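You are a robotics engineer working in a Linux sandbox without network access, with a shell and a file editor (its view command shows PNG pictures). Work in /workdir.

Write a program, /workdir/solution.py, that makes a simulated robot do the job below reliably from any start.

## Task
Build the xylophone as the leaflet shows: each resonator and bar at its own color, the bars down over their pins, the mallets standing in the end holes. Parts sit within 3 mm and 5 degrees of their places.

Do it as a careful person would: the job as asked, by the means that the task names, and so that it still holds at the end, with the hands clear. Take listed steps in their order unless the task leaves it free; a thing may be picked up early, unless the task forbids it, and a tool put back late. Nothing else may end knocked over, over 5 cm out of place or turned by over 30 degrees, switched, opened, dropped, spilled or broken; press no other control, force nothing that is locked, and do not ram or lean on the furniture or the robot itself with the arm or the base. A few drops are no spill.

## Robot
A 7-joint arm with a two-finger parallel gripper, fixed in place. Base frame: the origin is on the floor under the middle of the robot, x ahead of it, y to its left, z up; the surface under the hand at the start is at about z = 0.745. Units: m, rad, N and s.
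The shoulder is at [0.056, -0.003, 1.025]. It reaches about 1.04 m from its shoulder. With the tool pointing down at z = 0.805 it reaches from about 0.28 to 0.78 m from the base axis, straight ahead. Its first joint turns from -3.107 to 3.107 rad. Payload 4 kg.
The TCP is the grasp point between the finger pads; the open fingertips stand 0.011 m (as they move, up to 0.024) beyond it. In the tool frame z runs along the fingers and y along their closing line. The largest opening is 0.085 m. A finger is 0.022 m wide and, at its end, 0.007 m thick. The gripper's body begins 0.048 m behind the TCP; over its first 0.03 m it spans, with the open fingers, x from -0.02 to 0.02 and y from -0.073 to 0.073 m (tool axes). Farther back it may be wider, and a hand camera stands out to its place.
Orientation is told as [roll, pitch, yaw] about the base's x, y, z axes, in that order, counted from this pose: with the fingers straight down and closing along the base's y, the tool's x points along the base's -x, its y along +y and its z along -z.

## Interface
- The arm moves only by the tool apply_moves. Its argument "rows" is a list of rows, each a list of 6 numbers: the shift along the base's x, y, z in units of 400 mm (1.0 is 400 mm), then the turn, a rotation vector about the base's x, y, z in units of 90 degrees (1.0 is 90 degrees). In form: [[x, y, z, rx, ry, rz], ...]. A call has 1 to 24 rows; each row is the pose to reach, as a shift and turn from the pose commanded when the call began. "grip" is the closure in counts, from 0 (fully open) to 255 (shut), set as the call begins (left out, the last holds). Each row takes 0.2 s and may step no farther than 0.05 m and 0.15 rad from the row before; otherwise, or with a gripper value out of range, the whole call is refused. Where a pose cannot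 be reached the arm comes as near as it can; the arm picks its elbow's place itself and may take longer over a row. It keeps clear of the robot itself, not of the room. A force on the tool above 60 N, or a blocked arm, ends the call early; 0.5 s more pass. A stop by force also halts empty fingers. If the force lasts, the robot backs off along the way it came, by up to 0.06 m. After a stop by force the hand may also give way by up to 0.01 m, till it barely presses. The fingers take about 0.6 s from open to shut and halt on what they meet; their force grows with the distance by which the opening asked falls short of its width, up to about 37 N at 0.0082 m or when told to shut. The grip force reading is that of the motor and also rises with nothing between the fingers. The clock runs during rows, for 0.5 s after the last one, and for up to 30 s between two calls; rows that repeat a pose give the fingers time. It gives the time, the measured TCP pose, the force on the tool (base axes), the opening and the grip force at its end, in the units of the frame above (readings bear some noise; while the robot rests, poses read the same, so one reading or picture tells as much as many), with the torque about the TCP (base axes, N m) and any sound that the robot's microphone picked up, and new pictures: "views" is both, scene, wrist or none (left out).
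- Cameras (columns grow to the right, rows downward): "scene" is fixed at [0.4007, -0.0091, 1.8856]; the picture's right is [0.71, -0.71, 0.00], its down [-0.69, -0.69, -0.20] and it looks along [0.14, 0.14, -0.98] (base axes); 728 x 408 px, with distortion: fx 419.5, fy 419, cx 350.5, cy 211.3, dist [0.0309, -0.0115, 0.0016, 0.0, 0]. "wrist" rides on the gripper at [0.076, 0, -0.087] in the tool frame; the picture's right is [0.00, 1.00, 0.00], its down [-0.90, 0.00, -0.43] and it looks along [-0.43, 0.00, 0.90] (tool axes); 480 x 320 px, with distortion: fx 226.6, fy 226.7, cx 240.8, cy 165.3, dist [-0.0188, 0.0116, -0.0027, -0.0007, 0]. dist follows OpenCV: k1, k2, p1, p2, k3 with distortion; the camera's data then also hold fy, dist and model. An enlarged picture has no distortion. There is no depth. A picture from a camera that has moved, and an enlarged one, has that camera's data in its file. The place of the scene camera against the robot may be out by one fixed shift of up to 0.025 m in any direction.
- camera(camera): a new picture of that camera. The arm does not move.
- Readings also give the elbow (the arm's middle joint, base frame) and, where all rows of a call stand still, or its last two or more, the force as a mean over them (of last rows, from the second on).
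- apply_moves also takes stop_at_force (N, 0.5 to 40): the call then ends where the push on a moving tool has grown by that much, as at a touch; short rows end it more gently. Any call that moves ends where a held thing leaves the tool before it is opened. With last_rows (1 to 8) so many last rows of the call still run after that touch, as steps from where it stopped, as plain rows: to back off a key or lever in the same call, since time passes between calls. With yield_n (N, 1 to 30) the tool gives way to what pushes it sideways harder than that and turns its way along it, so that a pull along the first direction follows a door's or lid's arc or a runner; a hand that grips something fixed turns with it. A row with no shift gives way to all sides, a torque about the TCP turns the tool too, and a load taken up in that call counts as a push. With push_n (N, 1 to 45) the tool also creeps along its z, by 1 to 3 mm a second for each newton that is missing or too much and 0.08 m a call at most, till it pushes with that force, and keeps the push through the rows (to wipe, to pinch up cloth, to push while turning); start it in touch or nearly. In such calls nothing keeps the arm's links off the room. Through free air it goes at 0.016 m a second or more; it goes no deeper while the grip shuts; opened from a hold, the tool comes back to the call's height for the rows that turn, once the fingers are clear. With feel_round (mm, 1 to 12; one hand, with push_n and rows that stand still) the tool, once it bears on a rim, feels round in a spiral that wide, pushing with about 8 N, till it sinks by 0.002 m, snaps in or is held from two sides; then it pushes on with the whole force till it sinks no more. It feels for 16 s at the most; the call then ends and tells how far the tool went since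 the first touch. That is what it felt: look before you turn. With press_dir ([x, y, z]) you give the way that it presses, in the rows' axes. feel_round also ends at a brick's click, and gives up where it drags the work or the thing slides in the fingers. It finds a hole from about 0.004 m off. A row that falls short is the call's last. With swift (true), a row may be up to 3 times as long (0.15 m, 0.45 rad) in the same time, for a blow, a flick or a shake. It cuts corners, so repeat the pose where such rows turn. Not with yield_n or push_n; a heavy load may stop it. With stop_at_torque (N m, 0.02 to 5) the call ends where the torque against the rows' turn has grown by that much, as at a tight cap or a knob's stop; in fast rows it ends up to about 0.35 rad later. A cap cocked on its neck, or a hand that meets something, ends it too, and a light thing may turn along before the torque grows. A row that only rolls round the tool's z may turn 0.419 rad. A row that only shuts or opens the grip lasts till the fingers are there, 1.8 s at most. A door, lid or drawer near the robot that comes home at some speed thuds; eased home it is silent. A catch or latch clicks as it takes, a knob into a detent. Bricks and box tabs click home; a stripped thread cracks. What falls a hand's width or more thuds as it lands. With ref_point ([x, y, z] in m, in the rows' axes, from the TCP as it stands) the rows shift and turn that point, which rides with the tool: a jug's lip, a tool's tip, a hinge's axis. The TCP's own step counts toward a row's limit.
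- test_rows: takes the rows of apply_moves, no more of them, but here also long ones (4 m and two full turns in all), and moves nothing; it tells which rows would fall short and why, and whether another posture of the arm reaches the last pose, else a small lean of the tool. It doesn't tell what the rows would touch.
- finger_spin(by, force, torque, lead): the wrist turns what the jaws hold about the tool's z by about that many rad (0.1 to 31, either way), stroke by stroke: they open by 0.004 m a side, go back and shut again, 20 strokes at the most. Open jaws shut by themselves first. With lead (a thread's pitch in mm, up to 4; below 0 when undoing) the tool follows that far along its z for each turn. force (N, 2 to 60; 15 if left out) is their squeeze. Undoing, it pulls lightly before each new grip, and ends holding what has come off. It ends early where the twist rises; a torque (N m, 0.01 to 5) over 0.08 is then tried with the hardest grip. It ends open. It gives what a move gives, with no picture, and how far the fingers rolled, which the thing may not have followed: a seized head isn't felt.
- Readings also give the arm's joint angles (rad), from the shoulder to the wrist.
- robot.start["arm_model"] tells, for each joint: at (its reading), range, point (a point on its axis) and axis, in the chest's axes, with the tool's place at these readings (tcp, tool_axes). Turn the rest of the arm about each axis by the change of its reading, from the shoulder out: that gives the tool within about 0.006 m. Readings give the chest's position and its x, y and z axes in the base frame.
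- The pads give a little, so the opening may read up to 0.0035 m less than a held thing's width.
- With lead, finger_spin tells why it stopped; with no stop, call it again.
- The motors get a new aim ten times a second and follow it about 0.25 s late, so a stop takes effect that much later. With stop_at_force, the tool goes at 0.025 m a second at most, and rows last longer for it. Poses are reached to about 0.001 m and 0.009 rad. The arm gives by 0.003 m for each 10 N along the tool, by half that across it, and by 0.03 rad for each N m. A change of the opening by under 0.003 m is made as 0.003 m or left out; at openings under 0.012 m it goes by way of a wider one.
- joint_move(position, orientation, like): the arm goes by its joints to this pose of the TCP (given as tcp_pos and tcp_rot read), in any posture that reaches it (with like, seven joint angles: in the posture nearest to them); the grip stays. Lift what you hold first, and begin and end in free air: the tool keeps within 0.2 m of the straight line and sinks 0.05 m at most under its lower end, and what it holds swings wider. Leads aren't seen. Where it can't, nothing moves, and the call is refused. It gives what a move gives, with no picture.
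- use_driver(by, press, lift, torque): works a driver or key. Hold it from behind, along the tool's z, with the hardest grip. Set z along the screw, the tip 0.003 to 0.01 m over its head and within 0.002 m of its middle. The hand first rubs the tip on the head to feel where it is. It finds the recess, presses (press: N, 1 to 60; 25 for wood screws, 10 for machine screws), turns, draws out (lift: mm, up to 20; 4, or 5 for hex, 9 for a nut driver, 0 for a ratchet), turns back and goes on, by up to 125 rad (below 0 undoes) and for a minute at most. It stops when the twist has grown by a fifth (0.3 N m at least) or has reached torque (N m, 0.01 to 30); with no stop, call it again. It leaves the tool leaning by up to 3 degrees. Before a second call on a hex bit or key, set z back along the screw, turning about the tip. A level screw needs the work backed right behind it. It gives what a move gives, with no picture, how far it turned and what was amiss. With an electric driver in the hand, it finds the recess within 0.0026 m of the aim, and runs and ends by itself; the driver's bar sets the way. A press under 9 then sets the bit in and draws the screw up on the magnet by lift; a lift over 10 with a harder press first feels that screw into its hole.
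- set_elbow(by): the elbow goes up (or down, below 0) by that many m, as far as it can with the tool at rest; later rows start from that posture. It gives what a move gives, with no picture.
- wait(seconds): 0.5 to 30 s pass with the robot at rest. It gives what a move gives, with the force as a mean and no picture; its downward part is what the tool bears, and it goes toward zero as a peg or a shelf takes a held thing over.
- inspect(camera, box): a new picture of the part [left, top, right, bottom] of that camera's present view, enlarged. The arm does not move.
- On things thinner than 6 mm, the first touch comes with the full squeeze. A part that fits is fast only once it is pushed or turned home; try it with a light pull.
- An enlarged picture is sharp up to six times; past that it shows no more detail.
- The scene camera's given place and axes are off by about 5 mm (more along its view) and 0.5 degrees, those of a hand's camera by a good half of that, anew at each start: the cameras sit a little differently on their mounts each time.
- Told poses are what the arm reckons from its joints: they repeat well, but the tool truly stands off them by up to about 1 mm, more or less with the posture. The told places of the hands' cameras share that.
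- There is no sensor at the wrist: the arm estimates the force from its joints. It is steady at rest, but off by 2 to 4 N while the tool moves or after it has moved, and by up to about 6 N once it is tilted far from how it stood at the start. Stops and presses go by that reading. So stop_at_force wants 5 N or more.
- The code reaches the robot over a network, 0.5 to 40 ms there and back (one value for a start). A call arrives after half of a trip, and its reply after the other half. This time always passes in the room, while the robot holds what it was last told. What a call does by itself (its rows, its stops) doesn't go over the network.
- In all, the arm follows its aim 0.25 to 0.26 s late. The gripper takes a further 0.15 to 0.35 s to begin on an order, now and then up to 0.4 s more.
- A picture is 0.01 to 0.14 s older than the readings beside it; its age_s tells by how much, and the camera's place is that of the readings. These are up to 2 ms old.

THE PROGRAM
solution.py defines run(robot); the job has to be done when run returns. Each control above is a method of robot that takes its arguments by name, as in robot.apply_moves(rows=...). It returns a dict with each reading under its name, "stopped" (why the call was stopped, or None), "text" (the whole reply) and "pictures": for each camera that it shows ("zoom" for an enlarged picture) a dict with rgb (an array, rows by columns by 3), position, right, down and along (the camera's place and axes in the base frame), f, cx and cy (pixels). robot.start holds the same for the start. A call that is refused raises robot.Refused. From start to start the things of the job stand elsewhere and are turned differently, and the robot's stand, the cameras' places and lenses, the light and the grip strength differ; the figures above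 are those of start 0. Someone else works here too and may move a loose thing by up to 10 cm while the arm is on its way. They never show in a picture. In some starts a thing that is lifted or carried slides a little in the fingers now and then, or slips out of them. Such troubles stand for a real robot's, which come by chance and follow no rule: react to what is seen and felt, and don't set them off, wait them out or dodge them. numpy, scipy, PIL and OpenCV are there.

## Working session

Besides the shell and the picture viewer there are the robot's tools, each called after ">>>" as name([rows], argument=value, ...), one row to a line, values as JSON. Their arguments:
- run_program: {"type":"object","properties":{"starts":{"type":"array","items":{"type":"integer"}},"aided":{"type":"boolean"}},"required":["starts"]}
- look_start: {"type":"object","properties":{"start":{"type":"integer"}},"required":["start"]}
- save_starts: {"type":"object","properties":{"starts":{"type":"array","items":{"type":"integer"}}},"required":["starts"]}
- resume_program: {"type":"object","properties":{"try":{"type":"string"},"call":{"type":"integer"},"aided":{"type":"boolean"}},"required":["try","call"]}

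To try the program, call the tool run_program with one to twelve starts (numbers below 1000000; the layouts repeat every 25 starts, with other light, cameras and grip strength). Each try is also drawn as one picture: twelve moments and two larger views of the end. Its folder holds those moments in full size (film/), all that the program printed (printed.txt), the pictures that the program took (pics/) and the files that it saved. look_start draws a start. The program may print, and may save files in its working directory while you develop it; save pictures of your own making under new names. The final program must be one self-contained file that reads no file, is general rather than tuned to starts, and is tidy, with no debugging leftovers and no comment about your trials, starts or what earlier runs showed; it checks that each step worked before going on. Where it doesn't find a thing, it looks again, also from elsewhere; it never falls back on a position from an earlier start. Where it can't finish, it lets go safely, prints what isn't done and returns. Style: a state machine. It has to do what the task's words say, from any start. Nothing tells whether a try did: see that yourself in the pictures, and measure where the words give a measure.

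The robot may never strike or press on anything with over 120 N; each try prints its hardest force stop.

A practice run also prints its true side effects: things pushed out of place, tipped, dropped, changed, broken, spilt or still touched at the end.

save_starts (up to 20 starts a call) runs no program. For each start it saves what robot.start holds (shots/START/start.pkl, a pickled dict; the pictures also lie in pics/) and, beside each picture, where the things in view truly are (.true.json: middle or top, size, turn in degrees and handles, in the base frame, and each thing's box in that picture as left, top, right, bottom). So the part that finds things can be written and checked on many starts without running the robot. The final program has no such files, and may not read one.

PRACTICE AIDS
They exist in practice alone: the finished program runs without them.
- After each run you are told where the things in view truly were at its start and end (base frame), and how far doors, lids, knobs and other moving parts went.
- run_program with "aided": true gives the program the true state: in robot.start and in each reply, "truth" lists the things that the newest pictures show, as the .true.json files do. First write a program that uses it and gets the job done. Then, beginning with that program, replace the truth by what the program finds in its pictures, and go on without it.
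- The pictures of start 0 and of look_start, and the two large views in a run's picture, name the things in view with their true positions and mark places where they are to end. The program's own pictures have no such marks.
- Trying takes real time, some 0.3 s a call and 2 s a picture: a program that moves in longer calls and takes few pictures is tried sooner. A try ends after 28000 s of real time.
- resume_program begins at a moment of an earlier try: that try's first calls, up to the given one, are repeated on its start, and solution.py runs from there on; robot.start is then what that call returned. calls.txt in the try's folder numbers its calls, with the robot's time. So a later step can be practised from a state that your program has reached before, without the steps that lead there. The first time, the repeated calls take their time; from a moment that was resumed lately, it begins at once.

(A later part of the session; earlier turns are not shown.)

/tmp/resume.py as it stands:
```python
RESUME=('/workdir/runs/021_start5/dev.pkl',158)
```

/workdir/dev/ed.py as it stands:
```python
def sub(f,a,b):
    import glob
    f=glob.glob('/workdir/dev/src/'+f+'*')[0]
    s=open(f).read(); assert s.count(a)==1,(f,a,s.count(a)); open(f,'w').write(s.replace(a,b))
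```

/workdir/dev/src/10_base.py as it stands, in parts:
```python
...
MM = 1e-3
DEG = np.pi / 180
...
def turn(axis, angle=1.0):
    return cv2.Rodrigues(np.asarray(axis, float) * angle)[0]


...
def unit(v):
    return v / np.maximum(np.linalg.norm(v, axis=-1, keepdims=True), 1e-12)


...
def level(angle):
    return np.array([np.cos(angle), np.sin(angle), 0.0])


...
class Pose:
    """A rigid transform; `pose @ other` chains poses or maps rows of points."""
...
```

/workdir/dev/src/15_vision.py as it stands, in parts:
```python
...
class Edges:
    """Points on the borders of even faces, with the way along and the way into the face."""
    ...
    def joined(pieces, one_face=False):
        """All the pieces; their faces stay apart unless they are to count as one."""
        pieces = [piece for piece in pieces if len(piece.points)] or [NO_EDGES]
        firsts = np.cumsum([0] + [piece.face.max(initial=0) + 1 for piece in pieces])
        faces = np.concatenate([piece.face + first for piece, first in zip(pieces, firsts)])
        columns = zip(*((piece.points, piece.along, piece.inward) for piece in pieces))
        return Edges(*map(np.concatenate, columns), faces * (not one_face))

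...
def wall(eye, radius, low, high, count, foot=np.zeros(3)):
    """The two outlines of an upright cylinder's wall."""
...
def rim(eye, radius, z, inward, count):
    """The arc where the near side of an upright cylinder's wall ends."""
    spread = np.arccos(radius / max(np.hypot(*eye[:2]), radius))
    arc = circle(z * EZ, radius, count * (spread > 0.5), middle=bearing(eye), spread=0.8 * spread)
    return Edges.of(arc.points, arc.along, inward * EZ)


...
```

```bash
cd /workdir/dev && cat src/40_parts.py src/50_scene.py
```

```text
# ================================================================ the parts
TRAY_Z = TABLE_Z + TRAY_HEIGHT
ALL_ROUND = [flat((0, 0, 0), angle) for angle in np.arange(0, 360, 15) * DEG]
END_FOR_END = [Pose(), flat((0, 0, 0), np.pi)]


@dataclass
class Grip:
    """Where the tool stands in a part's axes; only an exact grip will do to mount the part."""
    pose: Pose
    width: float
    opening: float
    cost: float
    exact: bool


def pinch(point, width, play, cost, exact=True, beyond=0.0, pitch=0, roll=0, heading=0):
    """A grip with the fingertips `beyond` a point; the angles are in degrees."""
    R = turn(EX, roll * DEG) @ turn(EY, pitch * DEG) @ down(heading * DEG)
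    tcp = np.array(point) + (beyond - tip_depth(width)) * R[:, 2]
    return Grip(Pose(tcp, R), width, width + 2 * play, cost, exact)


class Part:
    """A piece of the kit: its shape, how it is found, how it is gripped and where it belongs.

    `pose` is where it was last seen, `seat` its pose in the frame once it is mounted, `tip` the
    point that meets its place first and `entry` how far it goes down from there. `spins` are the
    turns that leave it the same, `rests` the ways it may lie on the table, best first.
    """
    name, note = "", None
    spins, rests, sight, squareness = [Pose()], [], 0.26, 0.4 * DEG

    def __init__(self):
        self.pose = self.seat = None
        self.setbacks = 0

    def solids(self, pose=None):
        return [box.placed(pose or self.pose) for box in self.boxes]

    def corners(self, pose=None):
        return np.concatenate([box.corners() for box in self.solids(pose)])

    def likeness(self, views, pose):
        """How much of its outline has its paint."""
        if self.note is None:
            return 1.0
        masks = [view.covered_by(self.solids(pose)) * view.clear for view in views]
        painted = sum((mask * view.paints[self.note]).sum() for mask, view in zip(masks, views) if mask.any())
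        return min(2 * painted / max(sum(mask.sum() for mask in masks), 1), 1.0)

    def variants(self, pose):
        """Starts for a fit where the pose is known only roughly."""
        return [pose]

    def settled(self, pose, views):
        """The measured pose, put right by what is known of how the part lies."""
        return pose

    def grounded(self, pose):
        """The pose at the exact height of the table or a tray, where the part rests squarely on one."""
        for rest, ground in product(self.rests, (TABLE_Z, TRAY_Z)):
            drop = pose.t[2] - rest.t[2] - ground
            if abs(rest.R[2, 2] - pose.R[2, 2]) < 1e-4 and abs(drop) < 4 * MM:
                return pose.shifted(-drop * EZ)
        return pose

    def disorder(self, pose):
        """The index of the rest that is nearest to a pose."""
        return int(np.argmax([rest.R[2, 2] * pose.R[2, 2] - abs(rest.R[2, 2]) / 2 for rest in self.rests] or [0]))


class Resonator(Part):
    """Its origin is the middle of the open end; z points out of it."""
    HEIGHTS = (0.080, 0.071, 0.063, 0.059, 0.053, 0.047, 0.041, 0.039)
    COLLAR, COLLAR_HEIGHT, BODY, BORE = 0.0163, 0.0108, 0.0127, 0.0112
    spins = ALL_ROUND

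    def __init__(self, note):
        super().__init__()
        self.note, self.name, self.height = note, f"{COLOURS[note]} resonator", self.HEIGHTS[note]
        self.boxes = [Box.spanning((-0.9 * r, -0.9 * r, -depth), (0.9 * r, 0.9 * r, 0))
                      for r, depth in ((self.COLLAR, self.COLLAR_HEIGHT), (self.BODY, self.height))]
        self.tip, self.entry = -self.height * EZ, self.height - self.COLLAR_HEIGHT
        self.rests = [Pose(self.height * EZ), Pose((self.height / 2, 0, self.COLLAR), turn(EY, np.pi / 2)),
                      Pose(R=turn(EY, np.pi))]

    def edges(self, eye):
        neck, foot = -self.COLLAR_HEIGHT, -self.height
        body = [wall(eye, self.BODY, foot, neck - 2 * MM, 8)]
        collar = [wall(eye, self.COLLAR, neck, 0, 3)]
        steep = unit(eye)[2]
        if steep > 0.25:
            collar.append(Edges.joined([circle(0 * EZ, self.COLLAR, 28),
                                        circle(0 * EZ, self.BORE, 20, hole=True)], one_face=True))
        else:
            collar.append(rim(eye, self.COLLAR, 0, -1, 10))
        if steep < -0.25:
            body.append(circle(foot * EZ, self.BODY, 28))
            collar = [clear_of_disc(piece, eye, self.BODY + 2 * MM, foot) for piece in collar]
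        else:
            body.append(rim(eye, self.BODY, foot, 1, 12))
            body = [clear_of_disc(piece, eye, self.COLLAR + 1 * MM, neck) for piece in body]
        return Edges.joined(collar + body)

    def guesses(self, survey):
        def paint(view):
            return view.paints[self.note]

        def light(view):
            return stands_out(view.value, 21, 0.5)

        mouth = [(paint, ring_pattern((-1, self.COLLAR))),
                 (light, ring_pattern((self.BORE + MM, self.COLLAR - MM), (-1, self.BORE - MM)))]
        foot = [(paint, ring_pattern((-1, self.BODY), (self.COLLAR + 2 * MM, self.COLLAR + 7 * MM)))]
        side = [(paint, slab_pattern(self.height / 2, 0.0135))]
        for ground in (TRAY_Z, TABLE_Z):
            yield from survey.search(mouth, ground + self.height, 0.018)
            for pose in survey.search(foot, ground + self.height, 0.024):
                yield pose @ Pose(-self.height * EZ) @ self.rests[2]
        for pose in survey.search(side, TABLE_Z + 0.018, 0.056, np.arange(0, 180, 10) * DEG):
            for spin in END_FOR_END:
                yield pose @ spin @ self.rests[1].shifted(-(self.COLLAR + 2 * MM) * EZ)

    def leeway(self, pose):
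        return leeway(5, 2, 2, 0) if abs(pose.R[2, 2]) > 0.7 else np.r_[[5 * MM] * 3, 6 * DEG, 6 * DEG, 0]

    def settled(self, pose, views):
        axis = pose.R[:, 2]
        if abs(axis[2]) > np.cos(4 * DEG):
            return Pose(pose.t, self.rests[0 if axis[2] > 0 else 2].R)
        return Pose(pose.t, turn(EZ, bearing(axis)) @ turn(EY, pose.tilt))

    def grips(self):
        collar, body = 2 * self.COLLAR, 2 * self.BODY
        yield pinch(-0.0085 * EZ, collar, 0.006, 0)
        yield pinch(-0.0085 * EZ, collar, 0.003, 1)
        yield pinch(self.tip + 0.015 * EZ, body, 0.007, 1, False, pitch=180)
        for side in (-1, 1):
            yield pinch(-0.006 * EZ, collar, 0.005, 2, pitch=15 * side)
            yield pinch(-max(self.height / 2, 0.023) * EZ, body, 0.007, 1, False, 0.007, 90 * side)
            for pitch in (55, 65):
                yield pinch(-0.005 * EZ, collar, 0.006, pitch / 20, False, 0.0085, pitch * side)
            for pitch in (125, 135):
                yield pinch(self.tip + 0.011 * EZ, body, 0.007, 2, False, 0.007, pitch * side)

    def seats(self, mounted):
        return [Pose((NOTE_X[self.note], 0, self.COLLAR_HEIGHT), spin.R) for spin in self.spins]


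class Slat(Part):
    """A long part with a flat top, gripped across its width."""

    def variants(self, pose):
        return [pose @ Pose(R=turn(EX, roll * DEG)) for roll in (0, -18, 18)]

    def settled(self, pose, views):
        return flat(pose.t, pose.yaw) if pose.tilt < 2.5 * DEG else pose

    def slat_grips(self, width, places, headings):
        """Each place is an offset along the part, its cost and whether it allows an exact grip."""
        for (offset, cost, exact), pitch, roll, heading, (raised, play) in product(
                places, (0, -15, 15, -30, 30, -45, 45), (0, -10, 10), headings, ((0, 0.003), (0, 0.002), (0.0045, 0.002))):
            height = self.tip[2] + 0.002 + raised + 0.011 * abs(np.sin(pitch * DEG))
            cost += (pitch / 15) ** 2 + abs(roll) / 5 + raised / 0.003 + (0.003 - play) / 0.002
            yield pinch((offset, 0, height), width, play, cost, exact and roll == 0 and abs(pitch) <= 30,
                        0, pitch, roll, heading)


class Bar(Slat):
    """Its origin is its middle; x points to the top of its letter and z out of that face."""
    LENGTHS = (0.180, 0.170, 0.160, 0.156, 0.147, 0.139, 0.131, 0.128)
    WIDTH, THICKNESS, HOLE = 0.026, 0.013, 0.003

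    def __init__(self, note):
        super().__init__()
        self.note, self.name = note, f"{COLOURS[note]} bar"
        self.half = np.array([self.LENGTHS[note], self.WIDTH, self.THICKNESS]) / 2
        self.boxes = [Box(Pose(), self.half, light=True)]
        top = self.half[2] * EZ
        self.tip, self.entry, self.rests = -top, Rail.PIN_HEIGHT, [Pose(top)]
        self.face = Edges.joined([oblong(top, self.half, (20, 7)),
                                  *(circle(top + side * RAIL_Y * EX, self.HOLE, 10, hole=True)
                                    for side in (-1, 1))], one_face=True)

    def edges(self, eye):
        return Edges.joined([self.face, flanks(eye, self.half, self.half[2], -self.half[2], (14, 5))])

    def guesses(self, survey):
        top = [(lambda view: view.paints[self.note], slab_pattern(*self.half[:2]))]
        for pose in survey.search(top, TRAY_Z + 0.011, self.half[0] + 0.014, np.arange(0, 180, 3) * DEG,
                                  apart=0.05):
            yield pose.shifted(self.tip)

    def leeway(self, pose):
        return np.r_[5 * MM, 5 * MM, 5 * MM, 10 * DEG, 3 * DEG, 3 * DEG]

    def settled(self, pose, views):
        pose = super().settled(pose, views)
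        return pose if sum(self.upright(view, pose) for view in views) >= 0 else pose @ END_FOR_END[1]

    def upright(self, view, pose):
        """How much better the letter reads with its top toward x than the other way round."""
        def cropped(ink):
            x, y, width, height = cv2.boundingRect(np.uint8(ink > 0.5))
            return cv2.resize(ink[y:y + height + 1, x:x + width + 1], (12, 20), interpolation=cv2.INTER_AREA)

        field = grid_on(pose @ Pose(-self.tip), (0.017, 0.010), 0.25 * MM)
        if not view.sees(field[::20, ::17]).all():
            return 0.0
        patch = view.read(view.project(field), view.lab).transpose(1, 0, 2)[::-1, ::-1]
        ink = np.linalg.norm(patch - np.median(patch, axis=(0, 1)), axis=2)
        glyph = cv2.putText(np.zeros((90, 90), np.float32), LETTERS[self.note], (10, 75),
                            cv2.FONT_HERSHEY_SIMPLEX, 2.5, 1.0, 12)
        seen, glyph = cropped(ink / max(np.percentile(ink, 97), 1)), cropped(glyph)
        return float(np.mean(seen * (glyph - glyph[::-1, ::-1]))) / view.pixel_size(pose.t) ** 2 * MM ** 2

    def grips(self):
        places = [(offset, abs(offset) / 0.015, abs(offset) < 0.03) for offset in (0, -0.025, 0.025, -0.048, 0.048)]
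        return self.slat_grips(self.WIDTH, places, (0, 180))

    def seats(self, mounted):
        front, back = sorted((rail.seat @ (NOTE_X[self.note] * np.sign(rail.seat.R[0, 0]) * EX)
                              for rail in mounted if isinstance(rail, Rail)), key=lambda pin: pin[1])
        return [flat([*(front + back)[:2] / 2, Rail.HEIGHT + self.half[2]], bearing(back - front))]


class Rail(Slat):
    """Its origin is the middle of the felt; x runs along it and z along the pins."""
    HALF, FELT_HALF = (0.1665, 0.008), (0.153, 0.006)
    HEIGHT, FELT, PIN, PIN_HEIGHT, HOLE = 0.016, 0.0025, 0.00175, 0.020, 0.0035
    name, spins, sight, squareness = "pin rail", END_FOR_END, 0.42, 0.12 * DEG
    tip, entry, rests = -HEIGHT * EZ, DOWEL_HEIGHT, [Pose(HEIGHT * EZ)]

    def __init__(self):
        super().__init__()
        long, wide = self.HALF
        self.boxes = [Box.spanning((-long, -wide, -self.HEIGHT), (long, wide, 0))]
        self.boxes += [Box.spanning((x - self.PIN, -self.PIN, 0), (x + self.PIN, self.PIN, self.PIN_HEIGHT))
                       for x in NOTE_X]
        self.felt = oblong(0 * EZ, self.FELT_HALF, (32, 5))
        self.holes = [circle(side * DOWEL_X * EX - self.FELT * EZ, self.HOLE, 8, hole=True) for side in (-1, 1)]

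    def edges(self, eye):
        pins = [wall(eye, self.PIN, 3 * MM, self.PIN_HEIGHT - 3 * MM, 3, x * EX) for x in NOTE_X]
        return Edges.joined([self.felt, *self.holes, *pins,
                             flanks(eye, self.HALF, -self.FELT, -self.HEIGHT, (20, 3))])

    def guesses(self, survey):
        felt = [(lambda view: stands_out(view.value * (1 - view.saturation), 15, 0.3),
                 slab_pattern(*self.FELT_HALF))]
        return survey.search(felt, TRAY_Z + 0.011, 0.17, np.arange(0, 180, 1.5) * DEG)

    def leeway(self, pose):
        return np.r_[6 * MM, 5 * MM, 5 * MM, 10 * DEG, 2 * DEG, 2 * DEG]

    def grips(self):
        """Gripped toward one end, that end stays in the camera's view."""
        return self.slat_grips(2 * self.HALF[1], ((0.076, 0, True), (0, 3, False)), (0,))

    def seats(self, mounted):
        taken = [np.sign(part.seat.t[1]) for part in mounted if isinstance(part, Rail)]
        return [Pose((0, side * RAIL_Y, self.HEIGHT), spin.R)
                for side in (1, -1) if side not in taken for spin in self.spins]


class Mallet(Part):
    """Its origin is the middle of its head; z points away from the shaft."""
    HEAD, SHAFT, LENGTH = 0.013, 0.0037, 0.177
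    name, spins, sight = "mallet", ALL_ROUND, 0.22
    tip, entry = -LENGTH * EZ, 0.025

    def __init__(self):
        super().__init__()
        self.boxes = [Box(Pose(), np.full(3, 0.85 * self.HEAD)),
                      Box.spanning((-self.SHAFT, -self.SHAFT, -self.LENGTH), (self.SHAFT, self.SHAFT, 0))]

    def edges(self, eye):
        facing = Pose(R=swing(EZ, unit(eye)))
        share = self.HEAD / np.linalg.norm(eye)
        head = circle(self.HEAD * share * EZ, self.HEAD * np.sqrt(1 - share ** 2), 32).placed(facing)
        shaft = wall(eye, self.SHAFT, -0.78 * self.LENGTH, -self.HEAD, 14)
        aside = np.linalg.norm(np.cross(unit(eye - shaft.points), shaft.points), axis=1)
        return Edges.joined([head, shaft[aside > self.HEAD + 2 * MM]])

    def guesses(self, survey):
        head = [(lambda view: -stands_out(view.value, 61, 0.6),
                 ring_pattern((-1, self.HEAD), (self.HEAD + 2 * MM, self.HEAD + 7 * MM)))]
        return survey.search(head, TRAY_Z + self.LENGTH, 0.022, count=5)

    def leeway(self, pose):
        return leeway(5, 4, 3, 0)

    def grips(self):
        return [pinch(0 * EZ, 2 * self.HEAD, 0.008, (pitch / 12) ** 2, True, 0.010, pitch)
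                for pitch in (0, -12, 12, -24, 24)]

    def seats(self, mounted):
        taken = [np.sign(part.seat.t[0]) for part in mounted if isinstance(part, Mallet)]
        return [Pose((side * END_HOLE_X, 0, self.LENGTH - self.entry), spin.R)
                for side in [side for side in (-1, 1) if side not in taken][:1] for spin in self.spins]


# ================================================================ the scene
class Scene:
    """What is known of the table: the frame, the parts, and what else stands there."""

    def __init__(self):
        self.frame = None
        self.steps = [[Resonator(n) for n in range(4)], [Resonator(n) for n in range(4, 8)],
                      [Rail(), Rail()], [Bar(n) for n in range(4)], [Bar(n) for n in range(4, 8)],
                      [Mallet(), Mallet()]]
        self.parts = [part for step in self.steps for part in step]
        self.fixtures = []
        self.bare = np.zeros((0, 3))

    @property
    def mounted(self):
        return [part for part in self.parts if part.seat]

    @property
    def loose(self):
        return [part for part in self.parts if not part.seat]

    def set_frame(self, pose):
        self.frame = pose
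        for part in self.mounted:
            part.pose = pose @ part.seat

    def frame_box(self):
        long, wide = FRAME_HALF
        return Box.spanning((-long, -wide, -DECK_HEIGHT), (long, wide, 0)).placed(self.frame)

    def obstacles(self, without=None):
        table = Box.spanning((-2, -2, 0), (2, 2, TABLE_Z))
        return [table, self.frame_box(), *self.fixtures,
                *(box for part in self.parts if part.pose and part is not without for box in part.solids())]

    @property
    def covered(self):
        return [part.note for part in self.mounted if isinstance(part, Bar)]

    def frame_edges(self):
        felts = [part.felt.placed(part.seat) for part in self.mounted if isinstance(part, Rail)]
        return Edges.joined([deck_edges(note for note in range(8) if note not in self.covered), *felts])

    def screens(self, without=None):
        """What may hide something else."""
        solids = [box for part in self.parts if part.pose and part is not without for box in part.solids()]
        return [self.frame_box().grown(-1.5 * MM), *(box.grown(-0.3 * MM) for box in solids)]

    def fit_frame(self, view, starts, sigma):
        edges = self.frame_edges()
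        return best_fit([view], lambda eye: edges, starts, sigma, 3 * MM, self.screens(), enough=0.7)

    def search(self, survey, part):
        """Looks for a part in a survey; True where it is found."""
        ample = 1.5 * len(part.edges(np.array([0.1, 0.1, 0.4])).points)

        def merit(found):
            return found.support * part.likeness(survey.views, found.pose) * min(found.count / ample, 1)

        fits = [fit(survey.views, part.edges, start, part.leeway(start), 4 * MM)
                for guess in part.guesses(survey) if part.likeness(survey.views, guess) > 0.2
                for start in part.variants(guess)]
        best = max(fits, key=merit, default=None)
        part.pose = part.settled(best.pose, survey.views) if best and merit(best) > 0.35 else None
        log("  search", part.name, best and (round(best.support, 2), best.count, round(merit(best), 2), best.pose))  #D
        if part.pose:
            survey.pass_over([box.grown(3 * MM) for box in part.solids()])
        return part.pose is not None

    def take_in(self, views):
        """Finds the fixtures and all loose parts in views of the whole table."""
        known = [self.frame_box(), *(box for part in self.mounted for box in part.solids())]
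        survey = Survey(views, self.frame @ Pose((0, 0.02, 0)), (0.62, 0.40), known)
        self.read_table(survey)
        for kind in (Bar, Rail, Mallet, Resonator):
            for part in self.loose:
                if isinstance(part, kind):
                    self.search(survey, part)

    def read_table(self, survey):
        """Finds the trays, the leaflet and the bare table by their colours."""
        def leaflet(x, y):
            foot = np.abs(x) < LEAFLET_HALF
            return contrast(foot & (np.abs(y - 0.01) < 0.01), foot & (np.abs(y + 0.012) < 0.012))

        def tray(x, y):
            out = np.maximum(np.abs(x) - TRAY_HALF[0], np.abs(y) - TRAY_HALF[1])
            return contrast((out < 0) * (1 + 2 * (out > -0.012)), np.abs(out - 0.008) < 0.006)

        lining = oblong(0 * EZ, TRAY_HALF, (30, 20))
        trays = [fit(survey.views, lambda eye: lining, pose, leeway(5, 0, 0, 2), 4 * MM).pose
                 for pose in survey.search([(lambda view: view.grey(0.17, 0.55), tray)], TRAY_Z, 0.22,
                                           np.arange(0, 180, 2) * DEG, apart=0.2)]
        self.fixtures = [Box(pose.shifted(-TRAY_HEIGHT * EZ), np.r_[np.add(TRAY_HALF, 3 * MM), TRAY_HEIGHT])
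                         for pose in trays]
        behind = Survey(survey.views, self.frame @ Pose((0, 0.26, 0)), (0.62, 0.17))
        for foot in behind.search([(lambda view: view.grey(0.5, 1.03), leaflet)], TABLE_Z, 0.22,
                                  np.arange(-50, 51, 2) * DEG, count=1):
            sheet = Box.spanning((-LEAFLET_HALF - 0.02, 0, -0.02), (LEAFLET_HALF + 0.02, 0.1, LEAFLET_HEIGHT))
            self.fixtures.append(sheet.placed(foot @ Pose(R=turn(EX, -LEAFLET_LEAN))))
        bare = np.uint8(survey.plan(lambda view: view.wooden, TABLE_Z) > 0.45)
        room = cv2.distanceTransform(bare, cv2.DIST_L2, 5) * survey.STEP
        self.bare = np.dstack([survey.grid[..., :2], room])[::5, ::5].reshape(-1, 3)
```

```bash
cd /workdir/dev && cat src/60_plan.py src/70_build.py; ls src; cat x.py; cat res.sh; cat lib.py
```

```text
# ================================================================ planning
@dataclass
class Transfer:
    """A way to take a part (as turned by `spin`) and set it down at `goal`; `seat` is that goal
    in the frame's axes, or None where the part is only set down to be gripped anew."""
    grip: Grip
    spin: Pose
    goal: Pose
    seat: Pose
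    cost: float


def backed_off(tool, distance):
    """The pose raised within the plane of the finger pads."""
    closing = tool.R[:, 1]
    return tool.shifted(distance * unit(EZ - closing[2] * closing))


def effort(tool, grip, rise, obstacles):
    """What it costs to come down to a pose with open fingers; infinite where that can't be done."""
    path = [backed_off(tool, share * rise) for share in (0, 0.5, 1)]
    if not (in_reach(path[0]) and in_reach(path[2])):
        return np.inf
    points, margins = hand_points(round(grip.opening / MM))
    points = points + (tip_depth(grip.width) - tip_depth(grip.opening)) * EZ
    pads = np.abs(points[:, 1]) < grip.opening / 2 + 0.0075
    cost = (wrist_angles(tool)[1] / (100 * DEG)) ** 2
    for pose, wanted in zip(path, (0.003, 0.006, 0.006)):
        room = clearance(pose @ points, obstacles, margins, enough=0.015)
        if room < 0.8 * MM and (room < -3 * MM or clearance(pose @ points[pads], obstacles) < 1 * MM or clearance(
                pose @ points, [box for box in obstacles if not box.light], margins) < 0.8 * MM):
            return np.inf
        cost += max(wanted - room, 0) / (2 * MM)
    return cost


def best_transfer(part, pose, goals, obstacles, mounting):
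    """The cheapest transfer to one of the goals, each given as (cost, pose, seat)."""
    best = None
    least = min((cost for cost, _, _ in goals), default=np.inf)
    for grip in sorted(part.grips(), key=lambda grip: grip.cost):
        if best and grip.cost + least >= best.cost:
            break
        if mounting and not grip.exact:
            continue
        takes = [(effort(tool, grip, HOVER, obstacles), spin) for spin in part.spins
                 for tool in [pose @ spin @ grip.pose] if gripping(tool)]
        take, spin = min(takes, key=lambda entry: entry[0], default=(np.inf, None))
        rise = HOVER / 2 + (part.entry if mounting else 0)
        for cost, goal, seat in sorted(goals, key=lambda entry: entry[0]):
            cost += grip.cost + take
            if cost >= (best.cost if best else np.inf):
                break
            if gripping(goal @ grip.pose):
                cost += effort(goal @ grip.pose, grip, rise, obstacles)
                if cost < (best.cost if best else np.inf):
                    best = Transfer(grip, spin, goal, seat, cost)
    return best


def gripping(tool):
    """Whether the fingers point downward and close across a roughly level line."""
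    return tool.R[2, 2] < -0.3 and abs(tool.R[2, 1]) < 0.6


def stopovers(scene, part, rest):
    """Goals on the bare table, best in front of the frame, for a part to lie in one of its rests."""
    spots = scene.bare[scene.bare[:, 2] > 0.045]
    wish = scene.frame @ np.array([0, -0.18, 0])
    costs = np.linalg.norm(spots[:, :2] - wish[:2], axis=1) / 0.05 + np.maximum(0.08 - spots[:, 2], 0) / 0.02
    others = scene.obstacles(part)[1:]
    bare, chosen = cKDTree(scene.bare[:, :2]), []
    for index in np.argsort(costs):
        if len(chosen) < 6 and all(np.linalg.norm(spots[index, :2] - spots[other, :2]) > 0.05 for other in chosen):
            chosen.append(index)
    goals = []
    for index, spin in product(chosen, ALL_ROUND[::2]):
        goal = flat([*spots[index, :2], TABLE_Z], scene.frame.yaw) @ spin @ rest
        body = np.concatenate([box.surface(0.02) for box in part.solids(goal)])
        if scene.bare[bare.query(body[:, :2])[1], 2].min() > 0.015 and clearance(body, others) > 0.02:
            goals.append((costs[index], goal, None))
    return goals


def plan_transfer(scene, part, pose=None, foresight=True):
    """The next transfer toward the part's seat: straight there, or by way of the table."""
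    pose, obstacles = pose or part.pose, scene.obstacles(part)
    seats = [(0.0, scene.frame @ seat, seat) for seat in part.seats(scene.mounted)]
    transfer = best_transfer(part, pose, seats, obstacles, True)
    for rest in part.rests[:part.disorder(pose) + foresight] if not transfer else []:
        goals = stopovers(scene, part, rest)
        for _ in range(8):
            transfer = best_transfer(part, pose, goals, obstacles, False)
            if not transfer:
                break
            if not foresight or plan_transfer(scene, part, part.settled(transfer.goal, []), False):
                return transfer
            goals = [entry for entry in goals if entry[1] is not transfer.goal]
            transfer = None
    return transfer


def plan_path(start, target, points, margins, obstacles):
    """Rows to the target by the lowest way over the obstacles."""
    best, most = None, -np.inf
    for rise in np.arange(0, 0.34, 0.03):
        z = min(start.t[2], target.t[2]) + rise
        up, over = (within_reach(pose.shifted((z - pose.t[2]) * EZ)) if z > pose.t[2] else pose
                    for pose in (start, target))
        across = [within_reach(pose) for pose in between(up, over)[:-1]] + [over]
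        descent = between(over, target) if over is not target else []
        room = np.inf
        for pose in across + descent:
            aside = min(np.linalg.norm((pose.t - end.t)[:2]) + 0.2 * np.linalg.norm(rotvec(pose.R @ end.R.T))
                        for end in (start, target))
            room = min(room, clearance(pose @ points, obstacles, margins) - min(0.002 + aside / 2, 0.02))
        if room > most + 1 * MM:
            best, most = [up] * (up is not start) + across + descent, room
        if room > 0:
            break
    log("  path", len(best), "room", most / MM, "top", max(p.t[2] for p in best)) if most < 0 else None  #D
    return chain(start, *((pose, 0.045) for pose in best), twist=0.14)


# ================================================================ the job
class State(Enum):
    FIND_FRAME = auto()
    CALIBRATE = auto()
    SURVEY = auto()
    CHOOSE = auto()
    LOCATE = auto()
    PICK = auto()
    MOUNT = auto()
    SET_DOWN = auto()
    CHECK = auto()
    RECOVER = auto()
    REVIEW = auto()
    PARK = auto()
    END = auto()


# Where the survey looks, in the frame's axes, and the hand's heading from the frame's back.
SURVEY_STOPS = ((-0.33, -0.07, 90), (-0.30, -0.16, 0), (-0.32, 0.08, 0), (-0.10, 0.20, 0), (0, -0.14, 0),
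                (0.30, -0.16, 0), (0.33, 0.06, 0), (0.30, 0.16, -90), (0.36, -0.07, -90))


class Builder:
    """The state machine; each state's method does its work and names the next state."""
    PATIENCE = 8

    def __init__(self, robot):
        self.arm, self.scene = Arm(robot), Scene()
        self.part = self.transfer = None
        self.held = None
        self.surveys = self.setbacks = 0

    def run(self):
        state = State.FIND_FRAME
        state = resumed(self) or state  #D
        while state is not State.END:
            snapshot(self, state)  #D
            log("%.0f #%d" % (self.arm.reading["time_s"], Counted.calls), state.name, self.part and self.part.name)  #D
            try:
                state = getattr(self, state.name.lower())()
            except (Setback, self.arm.robot.Refused) as setback:
                log("SETBACK", self.part and self.part.name, setback)  #D
                self.setbacks += 1
                state = State.END if state is State.PARK else State.RECOVER

    # ------------------------------------------------------------ moving and measuring
    def travel(self, target, gap=None, settle=2):
        """Goes to a pose, over whatever stands in the way."""
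        points, margins = hand_points(round(max(self.arm.gap, gap or 0) / MM))
        if self.held:
            load = np.concatenate([box.surface(0.012) for box in self.part.solids(self.held)])
            points, margins = np.vstack([points, load]), np.r_[margins, np.zeros(len(load))]
        obstacles = self.scene.obstacles(self.part if self.held else None)
        self.arm.run(plan_path(self.arm.aim, target, points, margins, obstacles), gap, settle)

    def go_to_see(self, point, heading, distance, lean=0.0, sides=(0.0,), gap=None):
        """Goes to the first vantage on a point that leaves the hand clear of everything."""
        points, margins = hand_points(round(max(self.arm.gap, gap or 0) / MM))
        obstacles = self.scene.obstacles()
        for farther, aside in product(np.arange(0, 0.2, 0.04), sides):
            tool = self.arm.vantage(point, heading, distance + farther, lean, aside)
            if clearance(tool @ points, obstacles, margins) > 0.025:
                break
        self.travel(tool, gap)

    def measure(self, views, starts, sigma, axes=None):
        part = self.part
        found = best_fit(views, part.edges, starts, sigma, 3 * MM, self.scene.screens(part), axes, enough=0.7)
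        RECS.append((part.name, "held" if self.held else "rest", len(PICS), len(views), starts[0], found.pose, found.support))  #D
        return found

    def follow_frame(self, view):
        """Measures the frame in a view, so that what is held can be set against it."""
        found = self.scene.fit_frame(view, around(self.scene.frame, 4 * MM), leeway(2, 0.7, 0.1, 0.5))
        log("  frame", found.support, found.count, self.scene.frame.inv @ found.pose)  #D
        if found.support < 0.5:
            raise Setback("the frame is not where it was")
        self.scene.set_frame(found.pose)

    def follow_held(self, view):
        """Measures how the part sits in the fingers."""
        expected = view.tool @ self.held
        starts = [expected] + [expected.shifted(view.tool.R @ shift * MM)
                               for shift in ((4, 0, 0), (-4, 0, 0), (0, 0, 4), (8, 0, 0), (-8, 0, 0))]
        sigma = np.r_[3 * MM, 1 * MM, 1.5 * MM, 2 * DEG, 3 * DEG, 1.5 * DEG]
        found = self.measure([view], starts, sigma, view.tool.R)
        log("  held", found.support, found.count, (view.tool.R.T @ (found.pose.t - expected.t)) / MM, view.tool.R.T @ rotvec(found.pose.R @ expected.R.T) / DEG)  #D
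        if found.support < 0.4:
            raise Setback("the part is not in the fingers as it was")
        self.held, self.part.pose = view.tool.inv @ found.pose, found.pose

    def follow_neighbours(self, view):
        """Measures the loose parts around the part in work, as far as the view shows them."""
        for other in self.scene.loose:
            if other is not self.part and other.pose and clearance(other.corners(), self.part.solids(), enough=0.06) < 0.06:
                found = fit([view], other.edges, other.pose, other.leeway(other.pose) / 2, 3 * MM, self.scene.screens(other))
                if found.count > 40 and found.support < 0.6: log("  neighbour", other.name, found.support, found.count)  #D
                if found.count > 40 and found.support > 0.6:
                    other.pose = other.settled(found.pose, [])

    def holding(self):
        return abs(self.arm.gap - self.transfer.grip.width) < 0.0055

    def let_go(self):
        """Opens the fingers and draws them up off the part."""
        self.arm.grip(self.transfer.grip.opening)
        self.held = None
        self.arm.run(chain(self.arm.aim, (backed_off(self.arm.aim, 0.02), 0.01),
                           (within_reach(backed_off(self.arm.aim, HOVER)), 0.03)))

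    # ------------------------------------------------------------ finding things
    def find_frame(self):
        arm, scene = self.arm, self.scene
        score, hint = search_frame(arm.look_from_above(), np.array([0.35, 0, 0]), 0.8, scene.covered)
        hints = [hint.t] * (score > 0.35)
        if scene.frame is None:
            arm.unfold(bearing(hint.t - SHOULDER) if hints else 0.0)
        for spot in hints + [SHOULDER * EX + 0.52 * level(angle * DEG) + DECK_Z * EZ for angle in (0, -45, 45)]:
            for _ in range(2):
                arm.move(within_reach(arm.aim.shifted(EZ * max(1.05 - arm.aim.t[2], 0))),
                         arm.vantage(spot, bearing(spot - SHOULDER), 0.34, 10 * DEG))
                view = arm.look()
                score, guess = search_frame(view, spot, 0.45, scene.covered)
                scene.set_frame(guess)
                found = scene.fit_frame(view, around(guess, 4 * MM), leeway(5, 5, 0, 2))
                log("  seek", score, found.support, found.count, found.pose)  #D
                if found.support > 0.6 and found.count > 80:
                    scene.set_frame(found.pose)
                    return State.CALIBRATE if arm.mount is arm.told_mount else State.SURVEY
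                if score < 0.35:
                    break
                spot = guess.t
        scene.frame = None
        return State.PARK

    def calibrate(self):
        """Finds how the camera truly sits on the hand, from five views of the frame."""
        arm, frame = self.arm, self.scene.frame
        deck = Box(frame, np.array([*DECK_HALF, 0])).corners()
        tools, sightings = [], []
        for along, twist, lean in ((-0.1, 0, 17), (0, 80, 0), (0, 0, 0), (0, -80, 0), (0.1, 0, 17)):
            R = down(frame.yaw + (90 + twist) * DEG, frame.R[:, 0] * lean * DEG)
            arm.move(within_reach(Pose(frame @ (along * EX) - 0.15 * R[:, 2], R)), settle=4)
            view = arm.look(deck)
            found = self.scene.fit_frame(view, around(frame, 5 * MM, 10 * MM, 15 * MM), leeway(5, 4, 0, 2))
            found = self.scene.fit_frame(view, [found.pose], leeway(5, 5, 2, 2))
            if found.support < 0.6:
                raise Setback("the frame is not where it was")
            tools.append(view.tool)
            sightings.append(view.camera.inv @ found.pose)
        mount, frame, worst = calibrate(arm.told_mount, tools, sightings, frame)
        log("  calibrated", worst / MM, (arm.told_mount.inv @ mount).t / MM, frame)  #D
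        if worst > 2 * MM:
            raise Setback("the views of the frame disagree")
        arm.mount, self.scene.frame = mount, frame
        return State.SURVEY

    def survey(self):
        """Looks over the whole table, from other places each time."""
        arm, frame = self.arm, self.scene.frame
        shift = 0.07 * level(2.4 * self.surveys) * (self.surveys > 0)
        self.surveys += 1
        arm.move(within_reach(arm.aim.shifted(EZ * max(1.07 - arm.aim.t[2], 0))), gap=0.085, settle=0)
        views = []
        for along, across, twist in SURVEY_STOPS:
            point = frame @ (np.array([along, across, -DECK_HEIGHT]) + shift)
            arm.move(arm.vantage(point, frame.yaw + (90 + twist) * DEG, 0.45, (25 if across > 0.18 else 8) * DEG))
            views.append(arm.look_ahead())
        self.scene.take_in(views)
        if any(part.pose is None for part in self.scene.parts) and self.surveys < 2:
            return State.SURVEY
        return State.CHOOSE

    def choose(self):
        """Picks the next part in the leaflet's order."""
        waiting = next(filter(None, ([part for part in step if not part.seat] for step in self.scene.steps)), None)
        if not waiting:
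            return State.REVIEW
        self.part = min(waiting, key=lambda part: part.setbacks // 3)
        if self.part.setbacks >= self.PATIENCE:
            return State.PARK
        if self.part.pose is None:
            self.part.setbacks += 2
            return State.SURVEY
        return State.LOCATE

    def locate(self):
        """Looks at the part from near by, plans its transfer and hovers over it."""
        arm, scene, part = self.arm, self.scene, self.part
        transfer = plan_transfer(scene, part)
        middle = part.pose @ (part.tip / 2 * isinstance(part, Resonator))
        heading = (heading_and_lean(part.pose @ transfer.spin @ transfer.grip.pose)[0] if transfer
                   else bearing(middle - SHOULDER))
        inward = np.sign(np.cross(level(heading), middle - SHOULDER)[2])
        self.go_to_see(middle, heading, part.sight, sides=(inward * 20 * DEG, -inward * 20 * DEG),
                       gap=max(transfer.grip.opening, 0.05) if transfer else 0.085)
        aside = arm.look(np.vstack([box.grown(0.012).corners() for box in part.solids()]))
        starts = [start for pose in around(part.pose, 4 * MM) for start in part.variants(pose)]
        found = self.measure([aside], starts, part.leeway(part.pose))
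        log("  aside", found.support, found.count, part.pose.inv @ found.pose)  #D
        if found.support < 0.45 or part.likeness([aside], found.pose) < 0.3:
            raise Setback("the part is not where it was")
        part.pose = part.settled(found.pose, [aside])
        self.follow_neighbours(aside)
        for _ in range(3):
            transfer = self.transfer = plan_transfer(scene, part)
            if not transfer:
                raise Setback("there is no way to grip the part")
            hover = backed_off(part.pose @ transfer.spin @ transfer.grip.pose, HOVER)
            log("  plan", transfer.cost, transfer.grip.pose, "seat" if transfer.seat else transfer.goal, "tool", hover, heading_and_lean(hover)[0] / DEG)  #D
            self.travel(hover, transfer.grip.opening, settle=3)
            above = arm.look(np.vstack([box.grown(0.006).corners() for box in part.solids()]))
            found = self.measure([aside, above], part.variants(part.pose), part.leeway(part.pose))
            latest = self.measure([above], [part.grounded(part.settled(found.pose, []))], leeway(1.5, 0.3, 0.3, 0.5))
            log("  above", found.support, latest.support, latest.count, part.pose.inv @ latest.pose, latest.pose)  #D
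            if latest.support < 0.45:
                raise Setback("the part is not where it was")
            before, part.pose = part.pose, part.settled(latest.pose, [aside, above])
            if np.linalg.norm(rotvec(before.R.T @ part.pose.R)) < 5 * DEG:
                break
        return State.PICK

    # ------------------------------------------------------------ handling
    def pick(self):
        arm, part, grip = self.arm, self.part, self.transfer.grip
        part.pose = part.pose @ self.transfer.spin
        tool = part.pose @ grip.pose
        arm.creep((backed_off(tool, HOVER - 0.01), 0.005), (tool, 0.005))
        short = np.linalg.norm(arm.tool.t - tool.t)
        if short > 2.5 * MM:
            raise Setback("the fingers met something on their way down")
        arm.grip(grip.width - 0.009)
        log("  gripped", arm.gap / MM, arm.reading["grip_force"], (arm.tool.t - tool.t) / MM, arm.reading["contact_force"])  #D
        if not self.holding():
            raise Setback("the fingers did not close on the part")
        self.held = arm.tool.inv @ part.pose
        self.held.t[1] -= (self.held @ grip.pose.t)[1]
        lifted = within_reach(arm.aim.shifted(HOVER * EZ))
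        arm.run(chain(arm.aim, (arm.aim.shifted(0.01 * EZ), 0.005), (lifted, 0.015)), settle=0)
        return State.MOUNT if self.transfer.seat else State.SET_DOWN

    def correction(self, goal):
        """The turn that the held part needs to lie like its goal."""
        part = self.part
        return goal.R @ part.pose.R.T if len(part.spins) < 3 else swing(part.pose.R[:, 2], goal.R[:, 2])

    def aligned(self, goal, lift, R=np.eye(3)):
        """The aim that turns the held part by R and brings its tip over that of its goal."""
        part, aim = self.part, self.arm.aim
        return Pose(goal @ part.tip + lift * EZ + R @ (aim.t - part.pose @ part.tip), R @ aim.R)

    def line_up(self, goal, lift):
        """Corrects the aim until the readings put the held part squarely over its goal.

        The arm ignores very small steps, so each correction comes by way of a detour.
        """
        arm, part = self.arm, self.part
        for attempt in range(6):
            part.pose = arm.tool @ self.held
            miss = goal @ part.tip + lift * EZ - part.pose @ part.tip
            twist = rotvec(self.correction(goal))
            log("    line", goal.R.T @ miss / MM, (goal.R.T @ twist / DEG * 10))  #D
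            slack = 1 + attempt / 5
            square = np.all(np.abs(twist) < slack * np.array([0.5 * DEG, 0.5 * DEG, part.squareness]))
            if square and np.hypot(*miss[:2]) < slack * 0.5 * MM and abs(miss[2]) < 1.5 * MM:
                return
            target = self.aligned(goal, lift, turn(twist * (not square)))
            detour = Pose(target.t + 0.004 * EZ, turn(EZ, 2 * DEG * (not square)) @ target.R)
            arm.run([*between(arm.aim, detour, 0.012, 0.05), target])

    def sight_seat(self):
        """Measures the frame and the held part in one picture; gives the part's goal."""
        arm, scene, part, seat = self.arm, self.scene, self.part, self.transfer.seat
        deck = Box(scene.frame @ Pose(seat.t * EX), np.array([0.075, 0.05, 0])).corners()
        view = arm.look(np.vstack([deck, part.corners(arm.tool @ self.held)]))
        part.pose = view.tool @ self.held
        self.follow_frame(view)
        self.follow_held(view)
        return scene.frame @ seat

    def lower(self, goal):
        """Lowers the lined-up part under a force limit; True where it went all the way."""
        arm, part = self.arm, self.part
        part.pose = arm.tool @ self.held
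        lift = (part.pose @ part.tip - goal @ part.tip)[2]
        inside, near, home = (arm.aim.shifted((height - lift) * EZ)
                              for height in (part.entry - 0.005, 0.003, -0.0007))
        arm.creep((inside, 0.0015), (near, 0.005), (home, 0.0015))
        part.pose = arm.tool @ self.held
        log("  lowered", goal.R.T @ (part.pose @ part.tip - goal @ part.tip) / MM, goal.R.T @ rotvec(self.correction(goal)) / DEG * 10, arm.reading["contact_force"], arm.gap / MM)  #D
        return (part.pose @ part.tip - goal @ part.tip)[2] < 3 * MM

    def mount(self):
        """Carries the part over its seat, lines it up by sight and lowers it."""
        arm, part = self.arm, self.part
        goal, lift = self.scene.frame @ self.transfer.seat, part.entry + 0.004
        self.travel(goal.shifted((part.entry + HOVER / 2) * EZ) @ self.held.inv, settle=3)
        for attempt in range(5):
            goal = self.sight_seat()
            arm.run(chain(arm.aim, (self.aligned(goal, lift, self.correction(goal)), 0.012), twist=0.05), settle=3)
            goal = self.sight_seat().shifted(1 * MM * level(2.1 * attempt) * (attempt > 1))
            self.line_up(goal, lift)
            if self.lower(goal):
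                self.let_go()
                part.pose = goal
                return State.CHECK
            arm.creep((arm.aim.shifted((goal @ part.tip - part.pose @ part.tip + (lift + 0.006) * EZ) * EZ), 0.004), force=12.0)
        raise Setback("the part did not go home")

    def set_down(self):
        """Sets the part on the table, to take it anew."""
        arm, part, goal = self.arm, self.part, self.transfer.goal
        self.travel(goal.shifted(HOVER / 2 * EZ) @ self.held.inv, settle=3)
        self.follow_held(arm.look(part.corners(arm.tool @ self.held)))
        arm.creep((self.aligned(goal, 0.012, self.correction(goal)), 0.005))
        arm.creep((arm.aim.shifted(-0.016 * EZ), 0.0015), force=5.0)
        part.pose = part.settled(arm.tool @ self.held, [])
        log("  set down", goal.inv @ part.pose, arm.reading["contact_force"])  #D
        self.let_go()
        part.setbacks += 1
        return State.LOCATE

    def check(self):
        """Sees that the part sits at its place."""
        arm, scene, part, seat = self.arm, self.scene, self.part, self.transfer.seat
        deck = Box(scene.frame @ Pose(seat.t * EX), np.array([0.075, 0.05, 0])).corners()
        view = arm.look(np.vstack([deck, part.corners()]))
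        self.follow_frame(view)
        goal = scene.frame @ seat
        found = self.measure([view], [goal, goal.shifted(4 * MM * EZ)], leeway(1.5, 2, 1, 1))
        off = goal.inv @ found.pose
        log("  check", found.support, found.count, off)  #D
        part.pose = found.pose
        if found.support < 0.4 or np.linalg.norm(off.t) > 2.5 * MM or off.tilt > 4 * DEG:
            raise Setback("the part does not sit at its place")
        part.seat = scene.frame.inv @ found.pose
        return State.CHOOSE

    def recover(self):
        """Gets the hand free, with the part set down where it is still held, and looks anew."""
        arm, part = self.arm, self.part
        if self.setbacks > 12:
            return State.PARK
        if part:
            part.setbacks += 1
        arm.look()  #D
        arm.look_from_above()  #D
        if self.held and self.holding():
            return State.PARK
        self.held = None
        if arm.gap < 0.08:
            arm.grip(min(arm.gap + 0.004, 0.085))
        arm.run(chain(arm.aim, (within_reach(backed_off(arm.aim, HOVER)), 0.015)))
        return State.FIND_FRAME

    def review(self):
        return State.PARK

    def park(self):
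        arm = self.arm
        arm.move(within_reach(arm.aim.shifted(EZ * max(1.1 - arm.aim.t[2], 0))))
        ahead = bearing(arm.aim.t - SHOULDER)
        arm.move(Pose(SHOULDER * EX + 0.32 * level(ahead) + 1.12 * EZ, down(ahead)))
        return State.END


def run(robot):
    global LOGF  #D
    LOGF = open("log.txt", "w")  #D
    robot = Counted(robot)  #D
    builder = Builder(robot)
    try:  #D
        builder.run()  #DD
    finally:  #D
        plain = lambda x: (x.t, x.R) if isinstance(x, Pose) else x  #D
        pickle.dump(dict(pics=[tuple(map(plain, p)) for p in PICS], recs=[tuple(map(plain, p)) for p in RECS], snaps=SNAPS), open("dev.pkl", "wb"))  #D
    undone = [part.name for part in builder.scene.loose]
    print("Not mounted: " + ", ".join(undone) if undone else "The xylophone is built.")
05_dev.py
10_base.py
15_vision.py
20_arm.py
30_frame.py
40_parts.py
50_scene.py
60_plan.py
70_build.py
_lower=Builder.lower
def lower(self,goal):
    if isinstance(self.part,Mallet):
        ok=_lower(self,goal)
        if ok:
            self.arm.creep((self.arm.aim.shifted(-.05*EZ),.003)); log('SETBACK deeper',(self.arm.tool@self.held@self.part.tip-goal@self.part.tip)/MM)
        return ok
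    return _lower(self,goal)
Builder.lower=lower
#!/bin/bash
# res.sh RUN CALL [extra]
d=$(ls -d /workdir/runs/$1*); echo "RESUME=('$d/dev.pkl',$2)" > /tmp/resume.py; shift; shift
cd /workdir/dev; python3 build.py /tmp/resume.py "$@"; echo $d
import pickle,glob,sys,time,os
import numpy as np,cv2
SRC=sorted(glob.glob('/workdir/dev/src/[0-9]*.py'))
for _f in SRC: exec(compile(open(_f).read(),_f,'exec'))
np.set_printoptions(precision=2,suppress=True,linewidth=150)
def mkview(v):
    return View(v,Pose(*v['cam']),Pose(*v['tool']),v.get('gap',.085))
def survey(s,run='010'):
    d=pickle.load(open(f'/workdir/runs/{run if s else "009"}_start{s}/survey.pkl','rb'))
    return [mkview(v) for v in d['views']],Pose(*d['F']),d['truth']
SETS=[0,2,3,7,12,13,17,18,20,1,6,16,21]
def show(im,f='a'): cv2.imwrite(f'/workdir/pics/{f}.png',np.ascontiguousarray(im[:,:,::-1]))
def tile(ims,n):
    ims=list(ims)
    while len(ims)%n: ims.append(ims[0]*0)
    return np.vstack([np.hstack(ims[i:i+n]) for i in range(0,len(ims),n)])
def overlay(view,pts,k=2,col=(0,255,0),im=None):
    if im is None: im=cv2.resize(view.rgb,None,fx=k,fy=k,interpolation=cv2.INTER_CUBIC)
    for p in view.project(np.atleast_2d(pts)):
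        if np.all(np.abs(p)<3000): cv2.circle(im,tuple(np.round(((p+.5)*k-.5)*16).astype(int)),14,col,-1,cv2.LINE_AA,4)
    return im
import json
def rundir(r): return glob.glob(f'/workdir/runs/{r}*')[0] if '_' not in r else f'/workdir/runs/{r}'
class Run:
    def __init__(s,r):
        s.dir=rundir(r); d=pickle.load(open(s.dir+'/dev.pkl','rb')); s.pics,s.recs=d['pics'],d['recs']
        s.files=sorted(glob.glob(s.dir+'/pics/*_zoom.png'),key=lambda f:int(os.path.basename(f).split('_')[0]))[-len(s.pics):]
    def view(s,i):
        f=s.files[i]; P=json.load(open(f[:-4]+'.json')); P['rgb']=cv2.imread(f)[:,:,::-1].copy()
        cam,tool,gap=s.pics[i]
        return View(P,Pose(*cam),Pose(*tool) if tool else None,gap)
    def rec(s,k):
        name,tag,n,nv,a,b,sup=s.recs[k]
        return partnamed(name),[s.view(i) for i in range(n-nv,n)],Pose(*a),Pose(*b),sup
def partnamed(name): return [p for p in Scene().parts if p.name==name][0]
def showfit(view,part,pose,k=1.5):
    e=part.edges(pose.inv@view.camera.t).placed(pose); e=e[view.sees(e.points)]
    im=cv2.resize(view.rgb,None,fx=k,fy=k,interpolation=cv2.INTER_CUBIC)
    if len(e.points):
        w=max(1e-3/view.pixel_size(pose.t),2); at,n,st=find_edges(view,e,w); miss=((view.project(e.points)-at)*n).sum(1)
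        good=(st>.5)&(np.abs(miss)<w/2)
        if good.any(): overlay(view,e.points[good],k,(0,255,0),im)
        if (~good).any(): overlay(view,e.points[~good],k,(0,200,255),im)
    return im
def resid(view,part,pose):
    """mean outward offset (mm) of each run of edge points"""
    E=part.edges(pose.inv@view.camera.t); e=E.placed(pose); ok=view.sees(e.points); e=e[ok];E=E[ok]
    ps=view.pixel_size(pose.t); w=max(1.5e-3/ps,2); at,n,st=find_edges(view,e,w)
    out=((at-view.project(e.points))*n).sum(1)*(view.camera.inv@e.points)[:,2]/view.f*1e3
    return E,out,st
def tri(*obs):
    A=np.zeros((3,3));b=np.zeros(3)
    for v,p in obs:
        d=unit(v.camera.R@np.r_[(np.array(p)-v.centre)/v.f,1]); M=np.eye(3)-np.outer(d,d); A+=M; b+=M@v.camera.t
    return np.linalg.solve(A,b)
def snap(r,call=None):
    S=pickle.load(open(rundir(r)+'/dev.pkl','rb'))['snaps']; d=S[call or max(k for k in S if k!='start')]
    s=Scene(); thaw_scene(s,d); return s
def ortho(view,pose,half,step=.1e-3):
    g=grid_on(pose,half,step)[::-1]; return view.read(view.project(g),view.rgb)
```

```bash
cd /workdir/dev && cat > /tmp/e.py <<'EOF'
from ed import sub
sub('40','''    HEAD, SHAFT, LENGTH = 0.013, 0.0037, 0.177''','''    HEAD, SHAFT, LENGTH = 0.0124, 0.004, 0.180''')
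sub('40','''        shaft = wall(eye, self.SHAFT, -0.78 * self.LENGTH, -self.HEAD, 14)
        aside = np.linalg.norm(np.cross(unit(eye - shaft.points), shaft.points), axis=1)
        return Edges.joined([head, shaft[aside > self.HEAD + 2 * MM]])
''','''        shaft = Edges.joined([wall(eye, self.SHAFT, -self.LENGTH, -self.HEAD, 18),
                              rim(eye, self.SHAFT, -self.LENGTH, 1, 8)])
        aside = np.linalg.norm(np.cross(unit(eye - shaft.points), shaft.points), axis=1)
        return Edges.joined([head, shaft[aside > self.HEAD + 2 * MM]])

    def variants(self, pose):
        return [pose] + [pose @ Pose(R=turn(level(angle), 1.5 * DEG)) for angle in np.arange(6) * np.pi / 3]
''')
EOF
python3 /tmp/e.py; ./res.sh 022 321 x.py; cat p.py v.py s.py
```

```text
1772 lines
/workdir/runs/022_start5
from lib import *
R=Run(sys.argv[1]); idx=[int(i)%len(R.pics) for i in sys.argv[2:]] or range(len(R.pics))
ims=[cv2.putText(R.view(i).rgb,str(i),(5,18),0,.6,(255,255,255),2) for i in idx]
show(tile(ims,min(len(ims),2 if len(ims)==4 else 3)))
from lib import *
R=Run(sys.argv[1]); ims=[]
for k in map(int,sys.argv[2:]):
    p,V,a,b,sup=R.rec(k); im=showfit(V[-1],p,b); cv2.putText(im,'%d %s %.2f'%(k,p.name,sup),(5,18),0,.6,(255,255,255),2); ims.append(im)
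im=tile(ims,min(len(ims),2 if len(ims)<5 else 3))
show(im if im.shape[1]<1600 else cv2.resize(im,None,fx=.72,fy=.72,interpolation=cv2.INTER_AREA))
# one line a part
import sys,glob,re
for r in sys.argv[1:]:
    d=glob.glob(f'/workdir/runs/{r}*')[0]; print('==',d[14:]); cur=''
    for l in open(d+'/log.txt'):
        w=l.split()
        if not w: continue
        if len(w)>2 and w[2]=='LOCATE': print(cur); cur=' '.join([w[1],w[3][:4],w[-1][:3]])
        elif w[0] in('aside','above'): cur+=' '+w[1][1:]
        elif w[0]=='plan': cur+=' p'+w[1][:-1]+('' if 'seat' in l else 'T')
        elif w[0]=='gripped': cur+=' g'+w[1][:-1]
        elif w[0]=='frame': cur+=' f'+w[1][1:]
        elif w[0]=='held': cur+=' h'+w[1][1:]+(re.sub(' ','',''.join(w[3:])) if max(abs(float(x)) for x in re.findall(r'-?[\d.]+',' '.join(w[3:])))>1.2 else '')
        elif w[0]=='line': cur+='|'
        elif w[0]=='lowered': cur+=' L'+''.join(w[1:4])
        elif w[0]=='check': cur+=' c'+w[1][1:]+' '+' '.join(w[3:])
        elif w[0] in('SETBACK','calibrated','seek','path','neighbour') or len(w)>2 and w[2] in('SURVEY','PARK','REVIEW'): cur+='\n   '+l.strip()[:110]
        elif w[0]=='stop': cur+=' STOP'
    print(cur)Traceback (most recent call last):
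  File "/tmp/e.py", line 1, in <module>
    from ed import sub
ModuleNotFoundError: No module named 'ed'
```

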